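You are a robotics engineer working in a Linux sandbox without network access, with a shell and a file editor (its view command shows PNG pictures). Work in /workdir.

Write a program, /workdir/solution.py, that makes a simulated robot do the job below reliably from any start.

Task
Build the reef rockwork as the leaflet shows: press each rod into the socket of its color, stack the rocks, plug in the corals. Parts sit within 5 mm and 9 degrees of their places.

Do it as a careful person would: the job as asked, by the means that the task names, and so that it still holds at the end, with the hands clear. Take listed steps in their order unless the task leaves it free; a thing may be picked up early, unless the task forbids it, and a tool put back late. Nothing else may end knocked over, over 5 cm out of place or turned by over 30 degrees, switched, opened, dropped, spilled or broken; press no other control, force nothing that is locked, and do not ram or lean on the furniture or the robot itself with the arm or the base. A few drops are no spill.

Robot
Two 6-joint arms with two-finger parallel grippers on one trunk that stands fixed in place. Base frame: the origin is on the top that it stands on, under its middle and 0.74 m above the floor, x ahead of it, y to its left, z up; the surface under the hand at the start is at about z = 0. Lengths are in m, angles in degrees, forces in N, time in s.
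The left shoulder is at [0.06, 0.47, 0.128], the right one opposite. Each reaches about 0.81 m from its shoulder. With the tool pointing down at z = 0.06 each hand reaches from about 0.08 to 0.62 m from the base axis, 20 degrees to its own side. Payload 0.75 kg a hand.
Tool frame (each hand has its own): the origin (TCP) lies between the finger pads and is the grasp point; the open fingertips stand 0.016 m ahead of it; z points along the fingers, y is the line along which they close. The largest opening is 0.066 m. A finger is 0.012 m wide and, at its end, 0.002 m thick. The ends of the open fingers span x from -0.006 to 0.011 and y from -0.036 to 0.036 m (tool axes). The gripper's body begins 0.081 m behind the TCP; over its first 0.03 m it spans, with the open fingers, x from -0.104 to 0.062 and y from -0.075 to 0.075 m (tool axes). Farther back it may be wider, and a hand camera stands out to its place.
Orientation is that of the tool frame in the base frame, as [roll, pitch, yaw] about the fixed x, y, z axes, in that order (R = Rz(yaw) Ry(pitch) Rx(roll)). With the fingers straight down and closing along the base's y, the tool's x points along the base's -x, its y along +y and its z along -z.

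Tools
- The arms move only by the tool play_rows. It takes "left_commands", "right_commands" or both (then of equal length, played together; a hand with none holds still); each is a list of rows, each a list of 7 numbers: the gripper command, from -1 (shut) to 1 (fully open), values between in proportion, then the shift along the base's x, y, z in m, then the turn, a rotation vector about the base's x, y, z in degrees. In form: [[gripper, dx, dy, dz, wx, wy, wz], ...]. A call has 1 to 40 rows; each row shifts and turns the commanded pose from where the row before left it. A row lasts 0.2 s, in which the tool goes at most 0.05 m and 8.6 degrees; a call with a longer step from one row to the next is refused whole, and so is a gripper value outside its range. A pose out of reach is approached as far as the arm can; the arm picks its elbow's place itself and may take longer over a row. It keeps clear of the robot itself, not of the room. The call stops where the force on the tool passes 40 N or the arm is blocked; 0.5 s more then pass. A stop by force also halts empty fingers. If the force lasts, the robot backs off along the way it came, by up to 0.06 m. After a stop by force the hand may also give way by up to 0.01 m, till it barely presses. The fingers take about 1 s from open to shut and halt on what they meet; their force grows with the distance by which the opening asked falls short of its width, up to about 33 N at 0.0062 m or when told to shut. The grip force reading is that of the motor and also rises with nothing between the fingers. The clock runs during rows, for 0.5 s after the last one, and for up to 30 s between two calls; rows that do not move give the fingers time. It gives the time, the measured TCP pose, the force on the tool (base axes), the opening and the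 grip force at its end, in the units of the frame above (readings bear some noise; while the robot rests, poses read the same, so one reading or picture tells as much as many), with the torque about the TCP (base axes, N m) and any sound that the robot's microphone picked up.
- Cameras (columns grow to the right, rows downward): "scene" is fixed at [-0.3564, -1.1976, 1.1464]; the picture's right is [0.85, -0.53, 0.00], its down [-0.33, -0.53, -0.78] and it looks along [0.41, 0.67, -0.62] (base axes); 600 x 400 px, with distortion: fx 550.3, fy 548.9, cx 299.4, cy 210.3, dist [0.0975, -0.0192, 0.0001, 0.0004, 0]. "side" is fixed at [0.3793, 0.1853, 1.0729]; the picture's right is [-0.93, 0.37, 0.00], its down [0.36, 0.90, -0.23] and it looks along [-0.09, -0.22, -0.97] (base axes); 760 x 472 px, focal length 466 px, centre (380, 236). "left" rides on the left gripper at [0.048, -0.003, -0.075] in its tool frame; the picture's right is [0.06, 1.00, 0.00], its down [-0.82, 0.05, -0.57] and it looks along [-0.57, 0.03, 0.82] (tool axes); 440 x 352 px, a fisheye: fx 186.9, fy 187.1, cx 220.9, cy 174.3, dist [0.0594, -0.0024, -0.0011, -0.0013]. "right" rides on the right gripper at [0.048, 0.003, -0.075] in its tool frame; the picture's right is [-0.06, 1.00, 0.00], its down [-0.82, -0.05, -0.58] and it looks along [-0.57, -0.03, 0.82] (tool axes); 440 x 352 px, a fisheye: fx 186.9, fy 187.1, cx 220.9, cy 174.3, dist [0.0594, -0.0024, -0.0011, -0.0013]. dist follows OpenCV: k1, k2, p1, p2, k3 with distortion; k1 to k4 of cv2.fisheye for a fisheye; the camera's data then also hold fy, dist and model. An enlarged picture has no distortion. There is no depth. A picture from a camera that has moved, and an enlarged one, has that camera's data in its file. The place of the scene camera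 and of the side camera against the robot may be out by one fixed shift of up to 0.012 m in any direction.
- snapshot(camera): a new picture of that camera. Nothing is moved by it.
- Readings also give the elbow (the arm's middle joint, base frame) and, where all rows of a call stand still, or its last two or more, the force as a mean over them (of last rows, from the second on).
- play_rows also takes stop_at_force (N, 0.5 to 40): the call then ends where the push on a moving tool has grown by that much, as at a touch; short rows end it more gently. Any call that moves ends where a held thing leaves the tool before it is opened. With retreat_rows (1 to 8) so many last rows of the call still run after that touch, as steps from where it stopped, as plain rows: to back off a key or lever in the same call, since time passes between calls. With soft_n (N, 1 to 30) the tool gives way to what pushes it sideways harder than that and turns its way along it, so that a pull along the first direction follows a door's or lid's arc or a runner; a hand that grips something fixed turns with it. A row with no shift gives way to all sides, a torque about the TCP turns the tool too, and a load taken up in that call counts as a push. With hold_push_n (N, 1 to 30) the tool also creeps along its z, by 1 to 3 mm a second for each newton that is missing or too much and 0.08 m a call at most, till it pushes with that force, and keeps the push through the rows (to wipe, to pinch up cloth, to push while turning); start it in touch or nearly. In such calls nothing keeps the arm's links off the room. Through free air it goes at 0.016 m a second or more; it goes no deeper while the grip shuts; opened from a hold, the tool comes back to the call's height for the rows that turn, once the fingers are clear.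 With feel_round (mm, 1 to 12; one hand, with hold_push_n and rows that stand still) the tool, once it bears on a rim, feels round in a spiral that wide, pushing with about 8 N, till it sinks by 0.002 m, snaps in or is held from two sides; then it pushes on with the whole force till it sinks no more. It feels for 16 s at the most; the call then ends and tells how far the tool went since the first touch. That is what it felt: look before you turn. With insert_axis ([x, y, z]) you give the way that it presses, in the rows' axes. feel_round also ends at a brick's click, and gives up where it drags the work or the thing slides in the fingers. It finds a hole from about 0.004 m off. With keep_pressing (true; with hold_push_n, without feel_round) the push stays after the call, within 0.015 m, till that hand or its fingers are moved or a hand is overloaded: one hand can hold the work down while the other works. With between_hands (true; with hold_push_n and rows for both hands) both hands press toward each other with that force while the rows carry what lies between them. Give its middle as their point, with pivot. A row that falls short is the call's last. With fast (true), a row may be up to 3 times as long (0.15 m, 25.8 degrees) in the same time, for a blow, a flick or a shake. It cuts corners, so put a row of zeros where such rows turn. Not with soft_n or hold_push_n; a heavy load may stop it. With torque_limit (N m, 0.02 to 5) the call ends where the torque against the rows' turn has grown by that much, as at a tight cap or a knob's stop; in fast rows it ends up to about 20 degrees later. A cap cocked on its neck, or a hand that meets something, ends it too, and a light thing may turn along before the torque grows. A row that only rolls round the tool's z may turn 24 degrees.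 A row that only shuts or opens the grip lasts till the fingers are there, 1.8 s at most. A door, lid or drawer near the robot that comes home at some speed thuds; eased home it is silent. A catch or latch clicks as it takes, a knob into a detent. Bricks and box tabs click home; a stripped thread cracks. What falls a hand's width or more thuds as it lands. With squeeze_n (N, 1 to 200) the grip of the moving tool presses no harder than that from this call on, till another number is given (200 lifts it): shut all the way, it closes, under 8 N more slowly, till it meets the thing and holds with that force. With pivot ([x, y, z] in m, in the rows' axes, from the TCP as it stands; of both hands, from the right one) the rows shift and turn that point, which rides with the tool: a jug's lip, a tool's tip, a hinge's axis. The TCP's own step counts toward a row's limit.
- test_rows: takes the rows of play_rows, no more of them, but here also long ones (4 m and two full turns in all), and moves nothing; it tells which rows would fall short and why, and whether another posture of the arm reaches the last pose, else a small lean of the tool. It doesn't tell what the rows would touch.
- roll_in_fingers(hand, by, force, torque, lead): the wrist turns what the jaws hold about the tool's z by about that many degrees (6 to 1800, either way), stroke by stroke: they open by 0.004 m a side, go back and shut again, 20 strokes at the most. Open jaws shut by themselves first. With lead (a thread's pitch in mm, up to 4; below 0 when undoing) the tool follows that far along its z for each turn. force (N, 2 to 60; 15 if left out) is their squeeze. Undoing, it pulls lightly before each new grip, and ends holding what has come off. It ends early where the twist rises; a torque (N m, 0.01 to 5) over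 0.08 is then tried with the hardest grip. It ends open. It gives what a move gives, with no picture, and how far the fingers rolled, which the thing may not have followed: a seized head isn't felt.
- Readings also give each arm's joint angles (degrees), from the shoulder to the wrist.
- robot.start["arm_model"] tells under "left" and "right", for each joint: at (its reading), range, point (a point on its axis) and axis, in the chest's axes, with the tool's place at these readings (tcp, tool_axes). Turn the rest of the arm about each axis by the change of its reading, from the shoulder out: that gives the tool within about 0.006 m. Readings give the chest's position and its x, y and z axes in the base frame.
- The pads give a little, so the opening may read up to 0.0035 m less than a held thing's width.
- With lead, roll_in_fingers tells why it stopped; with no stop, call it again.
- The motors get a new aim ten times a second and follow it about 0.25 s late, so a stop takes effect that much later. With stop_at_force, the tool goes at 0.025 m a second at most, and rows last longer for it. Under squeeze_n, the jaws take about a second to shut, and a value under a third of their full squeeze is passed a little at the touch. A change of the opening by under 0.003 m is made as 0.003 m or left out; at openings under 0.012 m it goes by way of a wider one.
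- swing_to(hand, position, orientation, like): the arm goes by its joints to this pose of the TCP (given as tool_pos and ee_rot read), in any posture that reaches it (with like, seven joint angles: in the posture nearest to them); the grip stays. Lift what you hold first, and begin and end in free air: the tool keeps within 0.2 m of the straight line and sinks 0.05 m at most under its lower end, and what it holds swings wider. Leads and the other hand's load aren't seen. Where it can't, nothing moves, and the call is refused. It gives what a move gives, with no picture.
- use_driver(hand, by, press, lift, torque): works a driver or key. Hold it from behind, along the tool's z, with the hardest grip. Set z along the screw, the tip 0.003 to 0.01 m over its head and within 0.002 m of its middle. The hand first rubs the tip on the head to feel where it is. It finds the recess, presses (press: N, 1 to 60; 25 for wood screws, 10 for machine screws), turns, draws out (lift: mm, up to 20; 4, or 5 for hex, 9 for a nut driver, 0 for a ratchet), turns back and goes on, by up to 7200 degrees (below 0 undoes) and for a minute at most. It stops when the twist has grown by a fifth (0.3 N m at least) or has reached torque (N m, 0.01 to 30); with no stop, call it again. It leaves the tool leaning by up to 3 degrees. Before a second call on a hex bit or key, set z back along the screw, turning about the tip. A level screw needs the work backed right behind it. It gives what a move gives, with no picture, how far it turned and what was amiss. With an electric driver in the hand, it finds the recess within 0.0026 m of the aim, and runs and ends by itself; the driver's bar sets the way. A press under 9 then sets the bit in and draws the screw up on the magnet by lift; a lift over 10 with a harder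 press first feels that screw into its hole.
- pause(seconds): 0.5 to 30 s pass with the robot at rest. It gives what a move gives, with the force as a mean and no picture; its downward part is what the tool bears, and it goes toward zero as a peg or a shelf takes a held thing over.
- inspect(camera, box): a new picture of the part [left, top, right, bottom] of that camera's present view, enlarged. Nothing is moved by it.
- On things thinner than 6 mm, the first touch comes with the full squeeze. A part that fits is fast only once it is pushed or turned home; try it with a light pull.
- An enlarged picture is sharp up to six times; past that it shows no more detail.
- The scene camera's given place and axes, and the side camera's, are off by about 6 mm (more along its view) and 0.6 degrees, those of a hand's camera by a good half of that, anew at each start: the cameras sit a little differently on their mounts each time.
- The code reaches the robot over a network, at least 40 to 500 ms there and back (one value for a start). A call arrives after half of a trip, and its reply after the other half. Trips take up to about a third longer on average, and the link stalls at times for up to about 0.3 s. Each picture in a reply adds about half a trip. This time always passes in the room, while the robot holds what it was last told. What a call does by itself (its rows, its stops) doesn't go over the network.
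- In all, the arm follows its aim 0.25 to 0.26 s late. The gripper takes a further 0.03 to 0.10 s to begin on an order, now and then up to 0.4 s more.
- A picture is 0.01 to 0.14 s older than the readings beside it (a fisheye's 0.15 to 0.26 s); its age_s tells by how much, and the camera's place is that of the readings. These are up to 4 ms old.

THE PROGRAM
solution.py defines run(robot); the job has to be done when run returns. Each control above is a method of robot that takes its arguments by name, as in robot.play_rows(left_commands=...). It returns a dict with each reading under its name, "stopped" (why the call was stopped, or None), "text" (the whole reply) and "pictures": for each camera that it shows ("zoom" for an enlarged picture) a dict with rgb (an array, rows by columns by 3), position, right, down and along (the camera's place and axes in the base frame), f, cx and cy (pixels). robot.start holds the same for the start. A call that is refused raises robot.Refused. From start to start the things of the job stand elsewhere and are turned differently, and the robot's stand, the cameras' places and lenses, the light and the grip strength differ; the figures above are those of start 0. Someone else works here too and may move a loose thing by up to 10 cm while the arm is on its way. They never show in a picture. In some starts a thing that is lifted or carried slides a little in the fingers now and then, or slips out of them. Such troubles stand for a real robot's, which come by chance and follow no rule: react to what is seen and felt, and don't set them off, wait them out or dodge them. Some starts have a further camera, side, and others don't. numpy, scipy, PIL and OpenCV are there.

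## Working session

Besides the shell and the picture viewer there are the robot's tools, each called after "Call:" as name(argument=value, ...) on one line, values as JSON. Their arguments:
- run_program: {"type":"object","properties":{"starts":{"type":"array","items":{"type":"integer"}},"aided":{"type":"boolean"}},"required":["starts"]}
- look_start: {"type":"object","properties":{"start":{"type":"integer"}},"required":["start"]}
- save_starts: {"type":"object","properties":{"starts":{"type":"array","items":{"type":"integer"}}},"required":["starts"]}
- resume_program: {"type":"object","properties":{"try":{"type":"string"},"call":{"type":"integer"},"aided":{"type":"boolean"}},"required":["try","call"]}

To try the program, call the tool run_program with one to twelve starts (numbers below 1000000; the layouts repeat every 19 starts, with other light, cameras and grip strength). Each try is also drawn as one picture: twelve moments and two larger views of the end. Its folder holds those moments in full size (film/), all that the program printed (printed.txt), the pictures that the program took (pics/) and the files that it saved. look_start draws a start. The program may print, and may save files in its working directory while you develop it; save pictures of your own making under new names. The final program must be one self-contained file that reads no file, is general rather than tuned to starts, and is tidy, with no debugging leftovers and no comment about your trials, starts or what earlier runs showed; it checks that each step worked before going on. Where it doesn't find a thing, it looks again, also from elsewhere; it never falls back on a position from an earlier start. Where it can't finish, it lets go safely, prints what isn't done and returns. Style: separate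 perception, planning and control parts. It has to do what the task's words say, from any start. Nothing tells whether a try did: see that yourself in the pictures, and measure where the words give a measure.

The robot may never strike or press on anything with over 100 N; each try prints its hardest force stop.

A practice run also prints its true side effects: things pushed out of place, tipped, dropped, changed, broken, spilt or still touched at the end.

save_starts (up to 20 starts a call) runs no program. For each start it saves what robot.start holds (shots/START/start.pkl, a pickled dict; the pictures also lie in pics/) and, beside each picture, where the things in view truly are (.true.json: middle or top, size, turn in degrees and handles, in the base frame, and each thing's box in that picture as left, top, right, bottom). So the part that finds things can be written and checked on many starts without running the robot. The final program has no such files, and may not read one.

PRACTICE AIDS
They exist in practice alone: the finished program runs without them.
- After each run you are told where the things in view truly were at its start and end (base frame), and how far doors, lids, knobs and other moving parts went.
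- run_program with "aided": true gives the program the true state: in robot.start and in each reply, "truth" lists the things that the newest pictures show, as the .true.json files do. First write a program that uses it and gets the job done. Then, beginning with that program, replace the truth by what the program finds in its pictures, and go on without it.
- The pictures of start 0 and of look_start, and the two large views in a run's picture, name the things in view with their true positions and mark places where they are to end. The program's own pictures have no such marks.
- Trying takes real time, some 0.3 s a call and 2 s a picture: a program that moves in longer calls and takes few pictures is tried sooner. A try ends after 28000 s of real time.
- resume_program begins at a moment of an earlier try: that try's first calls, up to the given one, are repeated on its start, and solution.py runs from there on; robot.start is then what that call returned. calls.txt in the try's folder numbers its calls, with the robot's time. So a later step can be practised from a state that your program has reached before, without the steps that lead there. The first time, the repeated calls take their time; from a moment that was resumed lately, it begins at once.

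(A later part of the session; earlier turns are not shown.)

```bash
cd /workdir && cat dev/src/28_parts.py dev/src/47_track.py; cat dev/mkres.sh; cat dev/run_watch.py
```

```text
# =============================================================================
# The things of the job. A thing's frame lies in the middle of its underside.
# =============================================================================

class Thing:
    """Something that stands on the table; its frame is None until it has been found."""
    placed = False

    def __init__(self, name, colour, size):
        self.name, self.colour, self.size = name, colour, np.array(size)
        self.frame = None
        self.cloud = box_corners(self.size * (-0.5, -0.5, 0.0), self.size * (0.5, 0.5, 1.0))
        self.shape = [Block(pose(UP * self.height / 2), self.size / 2)]

    @property
    def height(self):
        return self.size[2]

    @property
    def middle(self):
        return apply(self.frame, UP * self.height / 2)

    def patches(self):
        """The convex pieces by whose colours it is recognised."""
        return [(self.cloud, self.colour)]

    def contours(self, frame, eye):
        return [Contour(*hull_contour(apply(frame, self.cloud), eye, 0.004), coloured(self.colour), 0.0005)]

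    def blocks(self, frame=None):
        frame = self.frame if frame is None else frame
        return [Block(frame @ block.frame, block.half, block.radius) for block in self.shape]

    def lookalikes(self, frame):
        """Frames in which it would look much the same."""
        return []

    def postures(self):
        """The frames in which it can lie at the origin of a level top."""
        return self.turned(np.eye(3), np.pi)

    def rare_postures(self):
        """Further ones, which are only tried where those do not fit."""
        return []

    def turned(self, rotation, span=2 * np.pi):
        cloud = self.cloud @ rotation.T
        middle = np.r_[(rotation @ UP)[:2] * self.height / 2, cloud[:, 2].min()]
        step = min(rad(15), 0.012 / norm((cloud - middle)[:, :2]).max())
        return [flat_pose(0.0, 0.0, yaw) @ pose(-middle, rotation) for yaw in np.arange(0.0, span, step)]


class Plate(Thing):
    """The base plate; it is recognised together with the parts that have been put on it."""

    def __init__(self, parts):
        super().__init__("plate", "plate", PLATE_SIZE)
        self.parts = parts

    def built(self, frame):
        return [(part, frame @ inverse(self.frame) @ part.frame) for part in self.parts if part.placed]

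    def patches(self):
        rings = [(socket + lathe((RING_RADIUS, -0.001), (RING_RADIUS, 0.001)), colour) for socket, colour in zip(SOCKETS, SOCKET_X)]
        rocks = [(apply(frame, part.cloud), part.colour) for part, frame in self.built(pose()) if isinstance(part, Rock)]
        return super().patches() + rings + rocks

    def contours(self, frame, eye):
        built = self.built(frame)
        own = super().contours(frame, eye) + [ring_contour(frame, socket, colour, eye) for socket, colour in zip(SOCKETS, SOCKET_X)]
        contours = []
        for thing, found in [(self, own)] + [(part, part.contours(place, eye)) for part, place in built]:
            hiding = [block for part, place in built if part is not thing for block in part.blocks(place)]
            hiding += self.blocks(shifted(frame, -0.001 * UP)) if thing is not self else []
            contours += [contour.past(hiding, eye) for contour in found]
        return contours

    def postures(self):
        if self.frame is None:
            return self.turned(np.eye(3))
        return [flat_pose(0.0, 0.0, heading_of(self.frame[:3, 0]) + rad(turned)) for turned in range(-40, 41, 4)]


class Holder(Thing):
    """A wooden slab with three collars."""

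    def __init__(self):
        super().__init__("holder", "wood", HOLDER_SIZE)
        self.shape += [Block(pose((x, 0.0, COLLAR_TOP / 2)), (0.003, 0.003, COLLAR_TOP / 2 - 0.009), 0.009) for x in COLLAR_X]


class Leaflet(Thing):
    """A card folded like a tent, with its ridge along x."""

    def __init__(self):
        super().__init__("leaflet", "white", LEAFLET_SIZE)
        self.footprint = self.cloud * (1.0, 1.0, 0.02)
        self.cloud[self.cloud[:, 2] > 0, 1] *= 0.02
        width, depth, height = self.size
        self.shape = [Block(pose((0.0, side * depth / 4, height / 2), about(0, side * np.arctan2(depth / 2, height))),
                            (width / 2, 0.002, np.hypot(depth / 2, height) / 2), 0.005) for side in (-1, 1)]

    def patches(self):
        return [(self.footprint, self.colour)]


class Part(Thing):
    """A part of the rockwork; `seat` is its place in the plate's frame."""
    supports = ()  # the things that it goes into or onto
    depth = 0.0    # how far it slides into or onto them
    lead_in = 0.005  # over this much of that way it may still sit on a rim
    forces = (13.0, 30.0)  # the most with which it is pressed there, and farther in
    stride = 0.0   # how far it may be lowered at once when it is past the rim
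    openings = (FULL_GAP, FULL_GAP)  # the fingers' gap to come near it: as a rule, and where it is cramped
    grip = (0.0, FULL_GAP)  # the range of their gap when they hold it
    cramped = False

    def __init__(self, name, colour, size, sockets, level):
        super().__init__(name, colour, size)
        self.sockets = sockets
        self.seat = pose((np.mean([SOCKET_X[socket] for socket in sockets]), 0.0, level))

    @property
    def opening(self):
        return self.openings[self.cramped]

    def equivalents(self, frame):
        """Frames in which the part looks and serves the same."""
        return frame[None]

    def steady_postures(self):
        """The postures in which it is best put down."""
        return pose()[None]


class RoundPart(Part):
    """A part whose turn about its own axis does not matter."""

    def equivalents(self, frame):
        if np.sin(tilt_of(frame)) < 0.26:
            return frame @ pose(rotation=about(2, rad(np.arange(0, 360, 15))))
        level = unit(np.cross(UP, frame[:3, 2]))
        frame = pose(frame[:3, 3], np.c_[np.cross(level, frame[:3, 2]), level, frame[:3, 2]])
        leans = np.array([0, -10, 10, -18, 18] if self.cramped else [0])  # these let the hand lean away from a neighbour
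        return frame @ pose(rotation=about(2, rad(np.r_[leans, leans + 180])))


class Rod(RoundPart):
    openings, grip = (0.036, 0.02), (0.004, 0.014)

    def __init__(self, colour, length):
        super().__init__(colour + " rod", colour, (2 * ROD_RADIUS, 2 * ROD_RADIUS, length), [colour],
                         PLATE_SIZE[2] - SOCKET_DEPTH)
        self.cloud = lathe((ROD_RADIUS - 0.0015, 0.0), (ROD_RADIUS, 0.002),
                           (ROD_RADIUS, length - 0.002), (ROD_RADIUS - 0.0015, length))
        self.spheres = np.array([(0.0, 0.0, z, ROD_RADIUS) for z in np.linspace(ROD_RADIUS, length, 10)])
        self.shape = [Block(pose(UP * length / 2), (0.0, 0.0, length / 2 - 0.003), ROD_RADIUS)]

    def contours(self, frame, eye):
        points, normals = hull_contour(apply(frame, self.cloud), eye, 0.0005)
        # Only its ends show where it is along its axis, so they are sampled more densely.
        across = unit(np.cross(eye - frame[:3, 3], frame[:3, 2]))
        kept = (np.arange(len(points)) % 3 == 0) | (np.abs(normals @ across) < 0.6)
        return [Contour(points[kept], normals[kept], coloured(self.colour), 0.00025)]

    def postures(self):
        return [pose(), *self.steady_postures()]

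    def steady_postures(self):
        return np.array(self.turned(about(1, np.pi / 2), np.pi))

    def equivalents(self, frame):
        frames = super().equivalents(frame)
        if tilt_of(frame) < rad(15):
            return frames
        return np.vstack([frames, frames @ pose(UP * self.height, about(0, np.pi))])


class Coral(RoundPart):
    """A stem, a disc and a crown, whose outline is given as pairs of radius and height."""
    openings, grip, lead_in, forces = (0.046, 0.034), (0.017, 0.03), 0.0017, (20.0, 28.0)

    def __init__(self, name, colour, crown, socket, rock_top):
        super().__init__(name, colour, (2 * DISC_RADIUS, 2 * DISC_RADIUS, crown[-1][1]), [socket], rock_top - DISC_BOTTOM)
        self.stem = lathe((ROD_RADIUS - 0.0015, 0.0), (ROD_RADIUS, 0.003), (ROD_RADIUS, DISC_BOTTOM))
        self.disc = lathe((DISC_RADIUS - 0.001, DISC_BOTTOM), (DISC_RADIUS, DISC_BOTTOM + 0.001),
                          (DISC_RADIUS, DISC_TOP - 0.001), (DISC_RADIUS - 0.001, DISC_TOP))
        self.crown = lathe(*crown, count=16)
        self.cloud = np.vstack([self.stem, self.disc, self.crown])
        self.spheres = np.array([(0.0, 0.0, 0.005, 0.005), (0.0, 0.0, 0.022, 0.013), (0.0, 0.0, self.height - 0.012, 0.013)])
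        middle = (DISC_BOTTOM + self.height) / 2
        self.shape = [Block(pose(UP * DISC_BOTTOM / 2), (0.0, 0.0, DISC_BOTTOM / 2 - 0.004), ROD_RADIUS),
                      Block(pose(UP * middle), (0.005, 0.005, middle - DISC_BOTTOM - 0.008), 0.008)]

    def patches(self):
        return [(self.crown, self.colour), (self.disc, "plug")]

    def contours(self, frame, eye):
        pieces = [apply(frame, piece) for piece in (self.stem, self.disc, self.crown)]
        looks = ((coloured("plug"), 0.00025, 0.001), (coloured("plug", self.colour), 0.00025, 0.001),
                 (coloured(self.colour), 0.0015, 0.002))
        contours = []
        for piece, (inside, spread, spacing) in zip(pieces, looks):
            points, normals = hull_contour(piece, eye, spacing)
            free = ~np.any([covered(points + 0.0007 * normals, other, eye) for other in pieces if other is not piece], axis=0)
            contours.append(Contour(points[free], normals[free], inside, spread))
        return contours

    def postures(self):
        return [*self.steady_postures(), *self.turned(about(1, rad(55))), self.turned(about(1, np.pi))[0]]

    def steady_postures(self):
        return np.array([pose(), *self.turned(about(1, rad(100)))])


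class Rock(Part):
    grip, forces, stride = (0.018, 0.063), (5.0, 5.0), 0.015

    def __init__(self, name, colour, size, sockets, level):
        super().__init__(name, colour, size, sockets, level)
        self.holes = np.array([(SOCKET_X[socket] - self.seat[0, 3], 0.0, self.height) for socket in sockets])
        table = np.frombuffer(bytes.fromhex(ROCK_OUTLINES[name]), np.uint8).reshape(len(ROCK_LEVELS), -1) / 200
        rings = CubicSpline(np.linspace(0, 1, table.shape[1] + 1), np.c_[table, table[:, 0]], axis=1,
                            bc_type="periodic")(np.arange(256) / 256)
        levels = np.linspace(0.0, 1.0, 21)
        radii = np.array([np.interp(levels, ROCK_LEVELS, column) for column in rings.T]).T
        surface = (radii[..., None] * circle(0.5, count=256) + levels[:, None, None] * UP) * self.size
        self.surface, self.cloud = surface.reshape(-1, 3), surface[::4, ::8].reshape(-1, 3)
        radius = min(self.size[1:]) / 2
        self.spheres = np.array([(x, y, self.height / 2, radius)
                                 for x in np.linspace(-1, 1, 7) * (self.size[0] / 2 - radius)
                                 for y in np.array([-1, 1]) * (self.size[1] / 2 - radius)])
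        self.shape = [Block(pose(UP * self.height / 2), self.size / 2 - 0.014, 0.014)]

    def contours(self, frame, eye):
        frame = frame @ pose(-ROCK_BEVEL * UP)
        surface = apply(frame, self.surface)
        contours = [Contour(*loop_contour(surface[outermost(surface, eye, 110)], eye), coloured(self.colour), 0.0004)]
        facing = unit(eye - frame[:3, 3]) @ frame[:3, 2]
        for hole in self.holes if abs(facing) > 0.6 else ():
            contours.append(Contour(*rim_contour(frame, hole * (1, 1, facing > 0), HOLE_RADIUS, eye), dark, 0.0004, 0.004))
        return contours

    def equivalents(self, frame):
        return frame @ pose(rotation=about(2, np.pi * np.arange(len(self.holes))))  # the arch is alike at both ends

    def lookalikes(self, frame):
        middle = UP * self.height / 2
        return [frame @ pose(middle, about(axis, np.pi)) @ pose(-middle) for axis in range(3)]

    def postures(self):
        return self.turned(np.eye(3)) + self.turned(about(0, np.pi))

    def rare_postures(self):
        frames = [frame for angle in range(0, 360, 30) for frame in self.turned(about(0, np.pi / 2) @ about(2, rad(angle)))]
        return [frame for frame in frames if frame[2, 3] < 0.042]

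    def steady_postures(self):
        return np.array(self.turned(np.eye(3)))


def leaflet_parts():
    """The parts in the leaflet's order, each with the height at which it comes to sit."""
    top = dict.fromkeys(SOCKET_X, PLATE_SIZE[2])
    parts = [Rod("orange", 0.1), Rod("yellow", 0.068), Rod("green", 0.082)]
    for name, colour, size, sockets in (
            ("white rock", "white", (0.089, 0.058, 0.042), ["orange"]),
            ("beige rock", "beige", (0.076, 0.056, 0.042), ["yellow"]),
            ("purple rock", "purple", (0.075, 0.053, 0.05), ["green"]),
            ("long arch rock", "white", (0.168, 0.05, 0.03), ["orange", "yellow"]),
            ("pink rock", "pink", (0.067, 0.048, 0.032), ["orange"]),
            ("grey rock", "grey", (0.06, 0.049, 0.036), ["green"])):
        parts.append(Rock(name, colour, size, sockets, top[sockets[0]]))
        top.update({socket: top[socket] + size[2] for socket in sockets})
    for name, colour, crown, socket in (
            ("teal staghorn coral", "teal", ((0.005, DISC_TOP), (0.011, 0.042), (0.004, 0.055)), "orange"),
            ("orange polyp coral", "orange", ((0.0085, DISC_TOP), (0.013, 0.0345), (0.01, 0.038)), "yellow"),
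            ("green brain coral", "green",
             ((0.0128, DISC_TOP), (0.013, 0.028), (0.0112, 0.035), (0.007, 0.0408), (0.002, 0.043)), "green")):
        parts.append(Coral(name, colour, crown, socket, top[socket]))
    return parts


class Scene:
    """What is known about where everything is."""

    def __init__(self):
        self.parts = leaflet_parts()
        self.plate, self.holders, self.leaflet = Plate(self.parts), [Holder(), Holder()], Leaflet()
        rods, rocks = {}, {}
        for part in self.parts:
            if isinstance(part, Rod):
                part.supports, part.depth, rods[part.colour] = [self.plate], SOCKET_DEPTH, part
            elif isinstance(part, Rock):
                part.supports = [rods[socket] for socket in part.sockets]
                part.depth = max(rod.seat[2, 3] + rod.height for rod in part.supports) - part.seat[2, 3]
                rocks.update(dict.fromkeys(part.sockets, part))
            else:
                part.supports, part.depth = [rocks[part.sockets[0]]], DISC_BOTTOM

    @property
    def things(self):
        """Everything, the larger things before the smaller ones of like colours."""
        return [self.plate, self.leaflet, *self.holders, *sorted(self.parts, key=lambda part: -part.size.max())]

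    def known(self, without=()):
        return [thing for thing in self.things if thing.frame is not None and thing not in without]

    def blocks(self, without=()):
        return [block for thing in self.known(without) for block in thing.blocks()]

    def hiding(self, thing):
        """The blocks that may hide a thing."""
        return self.blocks([thing, *(part for part in self.parts if part.placed and thing is self.plate)])

    def ground(self, points):
        """The height of what a part would stand on at these points."""
        heights = np.zeros(points.shape[:-1])
        for thing in [self.plate, *self.holders]:
            if thing.frame is not None:
                inside = np.all(np.abs(apply(inverse(thing.frame), points)[..., :2]) < thing.size[:2] / 2, axis=-1)
                heights[inside] = thing.height
        return heights

    def resting(self, thing):
        """A thing's frame, set level on its ground if it stands about upright."""
        x, y, z = thing.frame[:3, 3]
        ground = self.ground(thing.frame[None, :3, 3])[0] if isinstance(thing, Part) else 0.0
        if isinstance(thing, Part) and (thing.placed or tilt_of(thing.frame) > rad(8) or abs(z - ground) > 0.008):
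            return thing.frame
        return flat_pose(x, y, heading_of(thing.frame[:3, 0]), ground)

    def entries(self, part):
        """The mouths of the holes, or the tops of the rods, at which a part goes in or on."""
        if isinstance(part, Rock):
            return np.array([apply(rod.frame, UP * rod.height) for rod in part.supports])
        support, nominal = part.supports[0], part.seat[:3, 3] + UP * part.depth
        if support is self.plate:
            return apply(support.frame, [nominal])
        return apply(nearest(support.equivalents(support.frame), self.plate.frame), [nominal - support.seat[:3, 3]])

    def goal(self, part):
        """Where a part is to end, going by where its supports are."""
        return flat_pose(*self.entries(part).mean(axis=0)[:2], heading_of(self.plate.frame[:3, 0]), part.seat[2, 3])

    def ready(self, thing):
        """Whether it is a part whose supports are in place."""
        return isinstance(thing, Part) and all(support is self.plate or support.placed for support in thing.supports)

    def top(self):
        """The height of what has been built."""
        return max([self.plate.height] + [part.frame[2, 3] + part.height for part in self.parts if part.placed])

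    def offset(self, part):
        """How far a part is from its goal: sideways, upward, and by what angle."""
        goal = self.goal(part)
        frame = nearest(part.equivalents(part.frame), goal)
        step = difference(goal, frame)
        return norm(step[:2]), step[2], tilt_of(frame) if isinstance(part, RoundPart) else norm(step[3:])

    def engaged(self, part):
        """Whether a part has entered its hole or been threaded on its rods."""
        sideways, upward, _ = self.offset(part)
        play = 0.012 if isinstance(part, Coral) else 0.006  # a coral may stick aslant in its hole
        return sideways < play and -0.006 < upward < part.depth - 0.003 and tilt_of(part.frame) < rad(15)

    def seated(self, part):
        sideways, upward, angle = self.offset(part)
        return sideways < 0.0045 and -0.004 < upward < (0.003 if isinstance(part, Rock) else 0.002) and angle < rad(5)

    def move(self, thing, frame):
        """Takes a new pose of a thing; the plate carries what has been built."""
        for part in self.parts:
            if thing is self.plate and part.placed:
                part.frame = frame @ inverse(thing.frame) @ part.frame
        thing.frame = frame
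# =============================================================================
# Perception: keeping the scene up to date
# =============================================================================

MOVED_BY = 0.13  # how far a loose thing may have been moved


def convincing(fit, least=0.45):
    return fit is not None and fit.count > 20 and fit.agreement > least


def refuted(fit, least):
    """Whether enough of a thing's place is in view to tell that it is not there."""
    return fit.count > 10 and fit.agreement < least


def outline_points(thing):
    """The corners of the box round a thing."""
    return apply(thing.frame, box_corners(thing.size * (-0.45, -0.45, 0.05), thing.size * (0.45, 0.45, 1.0)))


def track(thing, views, scene, least_seen=0.0):
    """Fits a known thing anew, or finds where it has been moved; gives None if the views do not show it."""
    fit = fit_thing(thing, views, scene, scene.resting(thing))
    if fit.seen < least_seen:
        return None
    fit = right_way_round(thing, views, scene, fit)
    if fit.agreement < 0.65:
        moved = locate(thing, views, scene, area_round(thing, thing.frame, MOVED_BY))
        fit = moved if convincing(moved) and moved.agreement > fit.agreement + 0.1 else fit
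    if not convincing(fit):
        return None
    scene.move(thing, fit.frame)
    return fit


def track_neighbours(part, views, scene):
    plate = scene.plate.frame
    for thing in scene.known([scene.leaflet, part]):
        if not thing.placed and min(block.distance(part.middle) for block in thing.blocks()) < 0.12:
            track(thing, views, scene, least_seen=0.55)
    if norm(difference(plate, scene.plate.frame)[:2]) < 0.006:  # it was measured better before
        scene.move(scene.plate, plate)


def fit_close(part, view, scene, guess):
    """Refines the pose of a part that is about to be grasped."""
    lean = 0.03 if tilt_of(guess) > rad(10) else 0.012
    return fit_pose(part.contours, [view], guess, (0.004, 0.004, 0.002, lean, lean, 0.05), (0.006, 0.003, 0.002, 0.0015),
                    pivot=apply(guess, UP * part.height / 2), blocks=scene.hiding(part))


def fit_held(part, view, held):
    """Fits a part that was taken at `held` in the tool frame; also tells whether it has slid from there."""
    def attempt(step, spreads, reaches):
        return fit_pose(part.contours, [view], view.tool @ nudged(held, step, PAD), spreads, reaches,
                        axes=view.tool[:3, :3], pivot=apply(view.tool, PAD))

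    firm = attempt(np.zeros(6), (0.0012, 0.0015, 0.0012, 0.02, 0.02, 0.02), (0.004, 0.002, 0.0015))
    pitches = (0.0,) if firm.agreement > 0.7 else (0.0, -0.25, 0.25, -0.5, 0.5)
    slides = (0.0, -0.016, -0.008, 0.008) if isinstance(part, Rod) and firm.agreement < 0.9 else (0.0,)
    steps = [np.r_[0, 0, 0, 0, pitch, 0] for pitch in pitches] + [np.r_[slide * held[:3, 2], 0, 0, 0] for slide in slides[1:]]
    loose = min((attempt(step, (0.006, 0.002, 0.006, 0.04, 0.2, 0.04), (0.01, 0.005, 0.002, 0.0015)) for step in steps),
                key=lambda fit: fit.misfit)
    slid = loose.misfit < 0.8 * firm.misfit - 0.00003
    return (loose if slid else firm), slid


def fit_plate(point, views, scene):
    """Refines the pose of the plate, with what it carries, from views of the place round a point."""
    plate = scene.plate
    fit = fit_pose(plate.contours, views, plate.frame, (0.004, 0.004, 0.0, 0.0, 0.0, 0.012), pivot=point, blocks=scene.hiding(plate))
    if convincing(fit):
        scene.move(plate, fit.frame)
    return fit


def fit_built(part, views, scene, guess, play=0.003):
    """Fits a part that is in or on its supports, or nearly."""
    spreads = (play, play, play, 8 * play, 8 * play, 30 * play)
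    hiding = scene.blocks([part, *(support for support in part.supports if isinstance(support, Rod))])
    return fit_pose(part.contours, views, guess, spreads, (2 * play, 0.003, 0.002, 0.0015), blocks=hiding)


def fit_placed(part, views, scene, guess):
    """The fit of a part that has been put in its place, or None if the views do not show it there."""
    if not isinstance(part, Coral):
        fit = fit_built(part, views, scene, guess)
        return fit if convincing(fit) else None
    # A coral's disc shows poorly on pale rock, so it is only sought along the axis of its hole.
    fit = max((fit_pose(part.contours, views, shifted(scene.goal(part), height * UP), (0.001, 0.001, 0.002, 0.02, 0.02, 0.0),
                        (0.002, 0.0015), blocks=scene.hiding(part)) for height in (0.0, 0.004, 0.008)),
              key=lambda each: each.agreement)
    return fit if convincing(fit, 0.52) else None


def plate_has_moved(view, scene):
    """Whether a view shows that the plate, with the parts on it, is not where it was."""
    plate = scene.plate
    return refuted(fit_pose(plate.contours, [view], plate.frame, np.full(6, 0.0005), (0.0015,), blocks=scene.hiding(plate)), 0.38)


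def has_risen(part, view, scene, rise):
    """Whether a view shows a part that was in its place lifted by so much."""
    low, high = (fit_built(part, [view], scene, shifted(part.frame, height * UP), 0.0005) for height in (0.0, rise))
    return high.agreement > low.agreement + 0.2


def fit_supports(part, views, scene):
    """Refines the poses of what a part goes into or onto; tells whether the views show it."""
    fit_plate(scene.entries(part).mean(axis=0), views, scene)
    if isinstance(part, Rod):
        return convincing(fit_pose(ring_contours(part.colour), views, pose(scene.entries(part)[0]), np.full(6, 0.0005), (0.0015,)))
    fits = [fit_built(support, views, scene, support.frame, 0.0015) for support in part.supports]
    if isinstance(part, Coral) and convincing(fits[0]):
        part.supports[0].frame = fits[0].frame
    return all(convincing(fit) and norm(difference(fit.frame, support.frame)[:2]) < 0.003
               for fit, support in zip(fits, part.supports))
#!/bin/bash
# usage: mkres.sh folder n  -> solution.py resumes there and installs only the current part
cat > /workdir/solution.py <<P
import sys; sys.path.insert(0,'/workdir/dev')
import watch
def one(b):
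    watch.sol.ATTEMPTS=${3:-7}
    try: b.install(b.undone[0])
    except b.failures as t: print('STOP',t)
def run(robot): watch.resumed(robot,'$1',$2,one)
P
import sys; sys.path.insert(0,'/workdir/dev')
import watch
def run(robot): watch.watched(robot)
```

```bash
cd /workdir && ls runs | tr '\n' ' '; echo; cat dev/watch.py
```

```text
002_start2 003_start16 004_start16 005_start10 006_start10 007_start10 007_start12 008_start29 010_start29 010_start48 010_start67 011_start19 011_start271 011_start334 012_start19 013_start19 014_start19 015_start19 016_start334 017_start38 017_start40 017_start61 017_start82 018_start61 019_start61 020_start61 021_start334 022_start19 022_start334 023_start1009 023_start1013 023_start1022 023_start1024 024_start19 025_start19 026_start19 027_start1009 027_start1010 027_start1013 027_start1023 028_start1007 028_start1021 028_start1028 028_start1029 029_start1007 030_start1007 031_start1008 031_start1011 032_start1008 032_start1012 033_start1008 034_start1007 035_start1008 036_start1014 036_start1015 036_start1016 036_start1017 037_start1014 037_start1018 037_start1019 037_start1020 037_start1025 037_start1026 038_start1032 038_start1033 038_start1034 038_start1035 038_start1036 038_start1041 038_start1042 038_start1043 039_start1030 039_start1031 039_start1037 039_start1038 040_start1037 040_start1039 041_start1044 041_start1046 041_start1049 041_start1055 042_start1055 043_start1046 044_start1044 
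"""Dev wrapper: runs sol.run with logging (truth only for the log)."""
import sys,pickle,traceback,copy,os; sys.path.insert(0,'/workdir/dev')
import sol
from sol import *
np.set_printoptions(suppress=True,linewidth=200,precision=1)
LOG={'views':[],'fits':[],'states':[],'calls':[]}
R=[None]; T0=time.time(); OUT=[None]
NAME={'plate':'rock base plate'}
class Spy:
    def __init__(s,r): s.r=r; s.start=r.start; s.Refused=r.Refused; s.truth={t['name']:t for t in r.start.get('truth',[]) or []}; s.n=0; s.t=0; s.fresh=set()
    def __getattr__(s,k):
        f=getattr(s.r,k)
        def g(**kw):
            o=f(**kw); s.n+=1; s.t=o.get('time_s',s.t)
            if k=='play_rows':
                LOG['calls'].append((s.n,kw,{x:y for x,y in o.items() if x not in ('pictures','truth')}))
                extra=[l for l in o['text'].split('\n') if l.strip() and ("out of reach" in l or not l.startswith(("left","right","chest","time_s","stops so far")))]
                if extra or o['stopped']: say('!!',o['stopped'],str(extra)[:260])
            for t in o.get('truth',[]) or []:
                old=s.truth.get(t['name'])
                if old and t['name'] not in s.fresh and norm(np.subtract(old['centre'],t['centre']))>.012 and not any(a.load is not None and a.load.name==t['name'] for a in (B[0].crew.arms.values() if B[0] else ())):
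                    say('** moved',t['name'],old['centre'],old['yaw'],old['tilt'],'->',t['centre'],t['yaw'],t['tilt'])
                s.truth[t['name']]=t
            return o
        return g
B=[None]
def say(*a):
    if OUT[0] is None: OUT[0]=open('trace.txt','w')
    print('%4d %4.0f'%(R[0].n if R[0] else 0,R[0].t if R[0] else 0),*a,file=OUT[0],flush=True)
def err(thing,frame):
    t=R[0].truth.get(NAME.get(thing.name,thing.name)) if R[0] else None
    if t is None: return ''
    e=(apply(frame,UP*thing.height/2)-t['centre'])*1e3
    return 'err %s tilt %.0f/%.0f'%(e,np.degrees(tilt_of(frame)),t['tilt'])+('' if isinstance(thing,RoundPart) else ' yaw %.0f'%np.degrees(wrap(heading_of(frame[:3,0])-rad(t['yaw']))))
def fs(fit): return 'None' if fit is None else 'a%.2f s%.2f n%d'%(fit.agreement,fit.seen,getattr(fit,'count',0))
def ids(views): return [getattr(v,'id',-1) for v in views]
def wrap_fn(owner,name,after):
    f=getattr(owner,name)
    def g(*a,**k):
        t=time.process_time(); r=f(*a,**k); after(r,time.process_time()-t,*a,**k); return r
    setattr(owner,name,g)
def frames(sc): return [(None if t.frame is None else t.frame.copy(),t.placed) for t in sc.things]
def rec(kind,thing,views,fit,guess=None):
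    LOG['fits'].append(dict(kind=kind,name=thing.name,views=ids(views),fit=fit,guess=guess,scene=frames(B[0].scene),truth=dict(R[0].truth),n=R[0].n))
def on_view(v,dt,crew,arm,*a,**k):
    v.id=len(LOG['views']); c=copy.copy(v); c.rgb=cv2.imencode('.jpg',v.rgb,[1,97,cv2.IMWRITE_JPEG_SAMPLING_FACTOR,cv2.IMWRITE_JPEG_SAMPLING_FACTOR_444])[1]; c.n=R[0].n; c.truth=dict(R[0].truth); LOG['views'].append(c)
DEPTH=[0]
def install_hooks():
    wrap_fn(Crew,'look',on_view); wrap_fn(Crew,'look_at_load',on_view)
    def f(r,dt,thing,views,scene,area=None,*a,**k):
        rec('locate',thing,views,r); say('locate',thing.name,fs(r),err(thing,r.frame) if r else '','%.0fs'%dt, ids(views) if len(views)<4 else '')
    wrap_fn(sol,'locate',f)
    ft=sol.fit_thing
    def fit_thing(thing,views,scene,guess,*a,**k):
        r=ft(thing,views,scene,guess,*a,**k)
        if sys._getframe(1).f_code.co_name=='track': rec('track',thing,views,r,guess); say(' track',thing.name,fs(r),'d',difference(guess,r.frame)[:3]*1e3,err(thing,r.frame),ids(views))
        return r
    sol.fit_thing=fit_thing
    def f(r,dt,part,views,scene,guess,*a): rec('built',part,views,r,guess); say(' built',part.name,fs(r),'d',difference(guess,r.frame)[:3]*1e3,err(part,r.frame),ids(views))
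    wrap_fn(sol,'fit_built',f)
    def f(r,dt,part,views,scene,guess):
        if isinstance(part,Coral): rec('built',part,views,r,guess); say(' plugged',part.name,fs(r),*(('d',difference(guess,r.frame)[:3]*1e3,err(part,r.frame)) if r else ()),ids(views))
    wrap_fn(sol,'fit_placed',f)
    def f(r,dt,view,scene): r and say(' PLATE MOVED',view.id)
    wrap_fn(sol,'plate_has_moved',f)
    def f(r,dt,arm,q,o): say(' accepts',r)
    wrap_fn(Arm,'accepts',f)
    def f(r,dt,part,view,scene,guess): rec('close',part,[view],r,guess); say(' close',fs(r),'d',difference(guess,r.frame)[:3]*1e3,err(part,r.frame),view.id)
    wrap_fn(sol,'fit_close',f)
    def f(r,dt,part,view,held):
        r,slid=r
        if slid: say(' SLID')
        rec('held',part,[view],r,held); h=inverse(view.tool)@r.frame; d=difference(held,h)
        say(' held',fs(r),'gap %.1f'%(view.gap*1e3),'d',d[:3]*1e3,np.degrees(d[3:]),err(part,r.frame),view.id)
    wrap_fn(sol,'fit_held',f)
    def f(r,dt,point,views,scene): rec('plate',scene.plate,views,r); say(' plate',fs(r),err(scene.plate,r.frame),ids(views))
    wrap_fn(sol,'fit_plate',f)
    def f(r,dt,part,views,scene): r or say(' supports FAIL')
    wrap_fn(sol,'fit_supports',f)
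    def f(r,dt,*a): say('calibrate',np.percentile(r[1],[50,85,100]).round(2).tolist(),len(r[1]),err(B[0].scene.plate,r[0]),*[np.round(m.errors/ERROR_SPREADS,1) for m in a[0]])
    wrap_fn(sol,'calibrate',f)
    def f(c,dt,pl,part,*a):
        say(' carry',None if c is None else '%s pitch %.0f roll %.0f %s'%(c.side,-np.degrees(np.arctan2(c.grasp[2,0],-c.grasp[2,2])),np.degrees(np.arcsin(c.grasp[2,1])),'' if c.final else 'STOP %s'%(c.target[:2,3]*1e3)),'%.0fs'%dt)
    wrap_fn(Planner,'carry',f)
    def f(c,dt,pl,part): say(' stroke',c and (c.side,(c.target-c.source)[:2,3]*1e3),'%.0fs'%dt)
    wrap_fn(Planner,'stroke',f)
    P=[]
    def f(r,dt,arm,target,point,force): P.append((force,apply(arm.tool,point),arm.reply[arm.side+'_ft_force'][2]))
    wrap_fn(Arm,'push',f)
    bd=Arm.bear_down
    def bear_down(arm,target,point,*a,**k):
        P.clear(); g=apply(target,point); e0=(apply(arm.tool,point)-g)*1e3
        try: r=bd(arm,target,point,*a,**k)
        finally: say(' down',e0,' '.join('%d:%.0f'%(f,m)+'(%.1f %.1f %.1f)'%tuple((p-g)*1e3) for f,p,m in P))
        return r
    Arm.bear_down=bear_down
    def f(r,dt,arm,target,point=np.zeros(3),**k): say(' settle',(apply(arm.tool,point)-apply(target,point))*1e3)
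    wrap_fn(Arm,'settle',f)
    def f(r,dt,self,arm,part):
        o=self.scene.offset(part); say(' check',r,'%.1f %.1f %.1f'%(o[0]*1e3,o[1]*1e3,np.degrees(o[2])),'TRUE',true_off(part))
    wrap_fn(Builder,'check',f)
    plan=Builder.advance
    def plan2(self,part):
        say('==',part.name,'real %.0f'%(time.time()-T0)); LOG['states'].append((R[0].n,part.name,snapshot(self))); return plan(self,part)
    Builder.advance=plan2
    init=Builder.__init__
    def init2(self,robot): init(self,robot); B[0]=self
    Builder.__init__=init2
    def pr(*a): say('PRINT',*a); print(R[0].n,*a)
    sol.print=pr
def snapshot(b):
    arms=list(b.crew.arms.values()); r=b.robot; b.robot=None; fl=b.failures; b.failures=None; b.crew.__dict__.pop('prepare',None)
    for a in arms: a.robot=None; a.reply={k:v for k,v in a.reply.items() if k not in ('pictures','truth')}
    s=pickle.dumps(b); b.robot=r; b.failures=fl
    for a in arms: a.robot=r
    return s
def true_off(part):
    T=R[0].truth
    if part.name not in T or 'rock base plate' not in T: return ''
    p,t=T['rock base plate'],T[part.name]; P=flat_pose(*p['centre'][:2],rad(p['yaw']))
    e=(apply(inverse(P@part.seat),np.array(t['centre']))-UP*part.height/2)*1e3
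    return '%s t%d'%(e,t['tilt'])+(' y%d'%np.degrees(wrap(rad(t['yaw']-p['yaw']))) if isinstance(part,Rock) else '')
def dump():
    for v in LOG['views']:
        for k in ('tones','clear'): v.__dict__.pop(k,None)
    pickle.dump(LOG,open('log.pkl','wb'))
def watched(robot,body=None):
    R[0]=Spy(robot); install_hooks()
    try: (body or sol.run)(R[0])
    except Exception: say(traceback.format_exc()); print(traceback.format_exc()[-900:])
    if B[0] and R[0].truth:
        for p in B[0].scene.parts: say('END',p.name,true_off(p))
    print('calls',R[0].n,'real %.0f cpu %.0f'%(time.time()-T0,time.process_time())); dump()
def resumed(robot,folder,n,then=None):
    L=pickle.load(open(f'/workdir/runs/{folder}/log.pkl','rb')); n0,name,s=[x for x in L['states'] if x[0]==n][0]
    def body(r):
        b=pickle.loads(s); b.robot=r; r.n=n0; B[0]=b
        for a in b.crew.arms.values(): a.robot=r
        names=[p.name for p in b.scene.parts]
        b.failures=(Trouble,r.Refused); b.undone=b.scene.parts[names.index(name):]; b.crew.prepare=lambda vary: None
        def init(self,robot): self.__dict__.update(b.__dict__); B[0]=self
        Builder.__init__=init
        if then: return then(b)
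        sol.run(r)
    watched(robot,body)
# ---- offline helpers
def load(folder):
    L=pickle.load(open(f'/workdir/runs/{folder}/log.pkl','rb'))
    for m in {id(v.model):v.model for v in L['views']}.values():
        if not hasattr(m,'given'):
            m.given=Kinematics.__new__(Kinematics); m.given.__dict__.update({k:getattr(m,k) for k in ('shoulder','upper','fore','hand','stops','low','high')}); m.errors=np.r_[m.errors,np.zeros(5)]
    class V:
        def __getitem__(s,i):
            if isinstance(i,(list,tuple)): return [s[k] for k in i]
            v=copy.copy(L['views'][i]); v.rgb=cv2.imdecode(v.rgb,1); return v
    L['V']=V(); return L
def scene_of(rec):
    sc=Scene()
    for t,(f,p) in zip(sc.things,rec['scene']): t.frame,t.placed=f,p
    return sc,[t for t in sc.things if t.name==rec['name']][0]
def overlay(view,contours,im=None,col=(255,0,0)):
    im=view.rgb.copy() if im is None else im
    for c in contours:
        if len(c.points):
            for p in view.project(c.points): cv2.circle(im,tuple(int(x) for x in np.clip((p-.5)*16,-3e4,3e4)),10 if view.lens.fisheye else 20,col,-1,cv2.LINE_AA,4)
    return im
def adopt(b,robot):
    """Takes over a Builder state from another try of the same start."""
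    for a in b.crew.arms.values():
        a._read(robot.start); a.sense=np.zeros(6); a.mark=a.motors; a.aimed=a.tool; a.opening=a.gap
        a.command=a.model.given.forward(a.motors+a.sag)
def pic_view(folder,name,model,gap=FULL_GAP):
    import json
    j=json.load(open(f'/workdir/runs/{folder}/pics/{name}.json')); j['rgb']=cv2.imread(f'/workdir/runs/{folder}/pics/{name}.png')[...,::-1].copy()
    return View(j,model,gap)
def state(folder,n=None):
    S=pickle.load(open(f'/workdir/runs/{folder}/log.pkl','rb'))['states']
    return pickle.loads(S[-1][2] if n is None else [x for x in S if x[0]==n][0][2])
def chaos(seed,p=0.5,kinds=None):
    """Dev stress test: lets parts fall out of the fingers on their way."""
    rng=np.random.default_rng(seed); plan={}
    tr=Crew.travel
    def travel(crew,arm,goal):
        part=arm.load
        if part is not None and (kinds is None or isinstance(part,kinds)):
            if part.name not in plan: plan[part.name]=int(rng.choice([1,1,1,2,3])) if rng.random()<p else -1
            plan[part.name]-=1
            if plan[part.name]==0:
                sp=crew.space(arm); route=sp.path(arm.joints,goal)
                if route is not None:
                    S=sp.sampled(route); k=int(rng.integers(1,max(len(S)-1,2)))
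                    arm.follow(S[1:k+1][::-2][::-1],step=0.04)
                    say('CHAOS drop',part.name,'from',arm.load_frame[:3,3]*1e3)
                    arm.opening=min(arm.gap+0.008,FULL_GAP); arm.follow(S[k:k+6][::-2][::-1],step=0.04); arm.wait(); arm.set_fingers(0.0)
                    R[0].snapshot(camera='scene'); t=R[0].truth[part.name]; say('CHAOS lands',t['centre'],t['yaw'],t['tilt'])
                    raise Trouble('dropped on purpose')
        return tr(crew,arm,goal)
    Crew.travel=travel
def shove(seed):
    """Dev stress test: makes the believed place of the plate / rod holder wrong, as if it had been moved."""
    rng=np.random.default_rng(seed); todo={'orange rod':'hover','yellow rod':'sight','green rod':'holder','beige rock':rng.choice(['hover','sight'])}
    def wrong(frame):
        a=rng.uniform(0,2*np.pi); d=rng.uniform(.025,.085)
        return nudged(frame,np.r_[d*np.cos(a),d*np.sin(a),0,0,0,rng.normal(0,.04)])
    ss=Builder.sight_supports
    def sight(self,arm,hover):
        k=todo.get(arm.load.name); sc=self.scene
        def go():
            todo.pop(arm.load.name); old=sc.plate.frame
            for _ in range(30):
                sc.move(sc.plate,wrong(old))
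                if arm.model.slack(arm.model.solve(shifted(nearest(arm.load.equivalents(sc.goal(arm.load)),arm.target)@inverse(arm.held),.04*UP)))>0: break
            say('SHOVE',k,difference(old,sc.plate.frame)[:2]*1e3)
        if k=='sight': go(); hover=self.hover_pose(arm)
        ss(self,arm,hover)
        if k=='hover': go()
    Builder.sight_supports=sight
    ins=Builder.inspect
    def inspect(self,part):
        if todo.get(part.name)=='holder':
            todo.pop(part.name); h=min(self.scene.holders,key=lambda h:9 if h.frame is None else norm(h.middle-part.middle)); new=wrong(h.frame)
            part.frame=new@inverse(h.frame)@part.frame; say('SHOVE holder',difference(h.frame,new)[:2]*1e3); h.frame=new
        return ins(self,part)
    Builder.inspect=inspect
    inst=Builder.install
    def install(self,part):
        if part.name=='purple rock': raise Trouble('test ends here')
        return inst(self,part)
    Builder.install=install
```

```bash
cd /workdir && grep -n "coral" runs/037_start1026/trace.txt | cut -c1-200 | head -80
```

```text
18:  72  139 locate teal staghorn coral a0.87 s1.00 n349 err [ 3.5 -0.6  2.1] tilt 0/0 3s 
19:  72  139 locate green brain coral a0.86 s1.00 n396 err [ 2.4 -0.7  0.3] tilt 101/102 3s 
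20:  72  139 locate orange polyp coral a0.93 s1.00 n342 err [ 3.4 -0.4  2.5] tilt 0/0 3s 
103: 292  491  track green brain coral a0.95 s0.92 n180 d [ 1.1 -0.2  0.2] err [ 3.6 -1.1 -0.1] tilt 103/102 [80, 81]
179: 495  782 == teal staghorn coral real 905
181: 500  793  track teal staghorn coral a0.91 s1.00 n182 d [-0.3 -0.7 -0.1] err [ 3.3 -1.3 -0.6] tilt 0/0 [130, 131]
183: 500  793  track orange polyp coral a0.86 s0.72 n131 d [-0.4 -1.   0.4] err [ 3.  -1.5  0.4] tilt 0/0 [130, 131]
193: 543  852  plugged teal staghorn coral a0.78 s0.92 n178 d [-0.6  0.1  0.3] err [ 3.9 -0.7 -0.2] tilt 0/0 [138, 139]
195: 543  852 == orange polyp coral real 994
197: 548  862  track orange polyp coral a0.93 s1.00 n159 d [0.8 0.3 0. ] err [ 3.8 -1.1  0. ] tilt 0/0 [140, 141]
208: 590  920  plugged orange polyp coral a0.80 s0.70 n122 d [-0.2 -0.1 -0.3] err [ 3.1 -0.6 -0.3] tilt 0/0 [148, 149]
210: 590  920 == green brain coral real 1090
213: 596  933  track green brain coral a0.95 s1.00 n202 d [0.1 0.7 0. ] err [ 3.6 -0.5  0.1] tilt 102/102 [150, 151]
227: 641  997  plugged green brain coral a0.97 s0.81 n143 d [-0.5  0.4 -0.2] err [ 4.4 -0.5 -0.7] tilt 0/0 [159, 160]
229: 641  997 == green brain coral real 1198
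234: 666 1034  plugged green brain coral a0.94 s0.84 n149 d [-1.   0.2  0.2] err [ 3.8 -1.  -0.3] tilt 0/0 [162, 163]
236: 670 1040  built teal staghorn coral a0.76 s1.00 n164 d [ 1.   0.3 -0.4] err [ 3.3 -0.6 -0.5] tilt 0/0 [164, 165]
237: 670 1040  built orange polyp coral a0.62 s0.98 n160 d [ 0.4  0.7 -0.1] err [ 3.3 -0.3 -0.4] tilt 0/0 [164, 165]
238: 670 1040  built green brain coral a0.71 s0.80 n140 d [0.1 0.4 0.2] err [ 3.9 -0.5 -0.1] tilt 0/0 [164, 165]
249: 671 1045 END teal staghorn coral [-0.9  0.2  0.5] t0
250: 671 1045 END orange polyp coral [-1.1 -0.3  0. ] t0
251: 671 1045 END green brain coral [-0.3  1.9  0.5] t0
```

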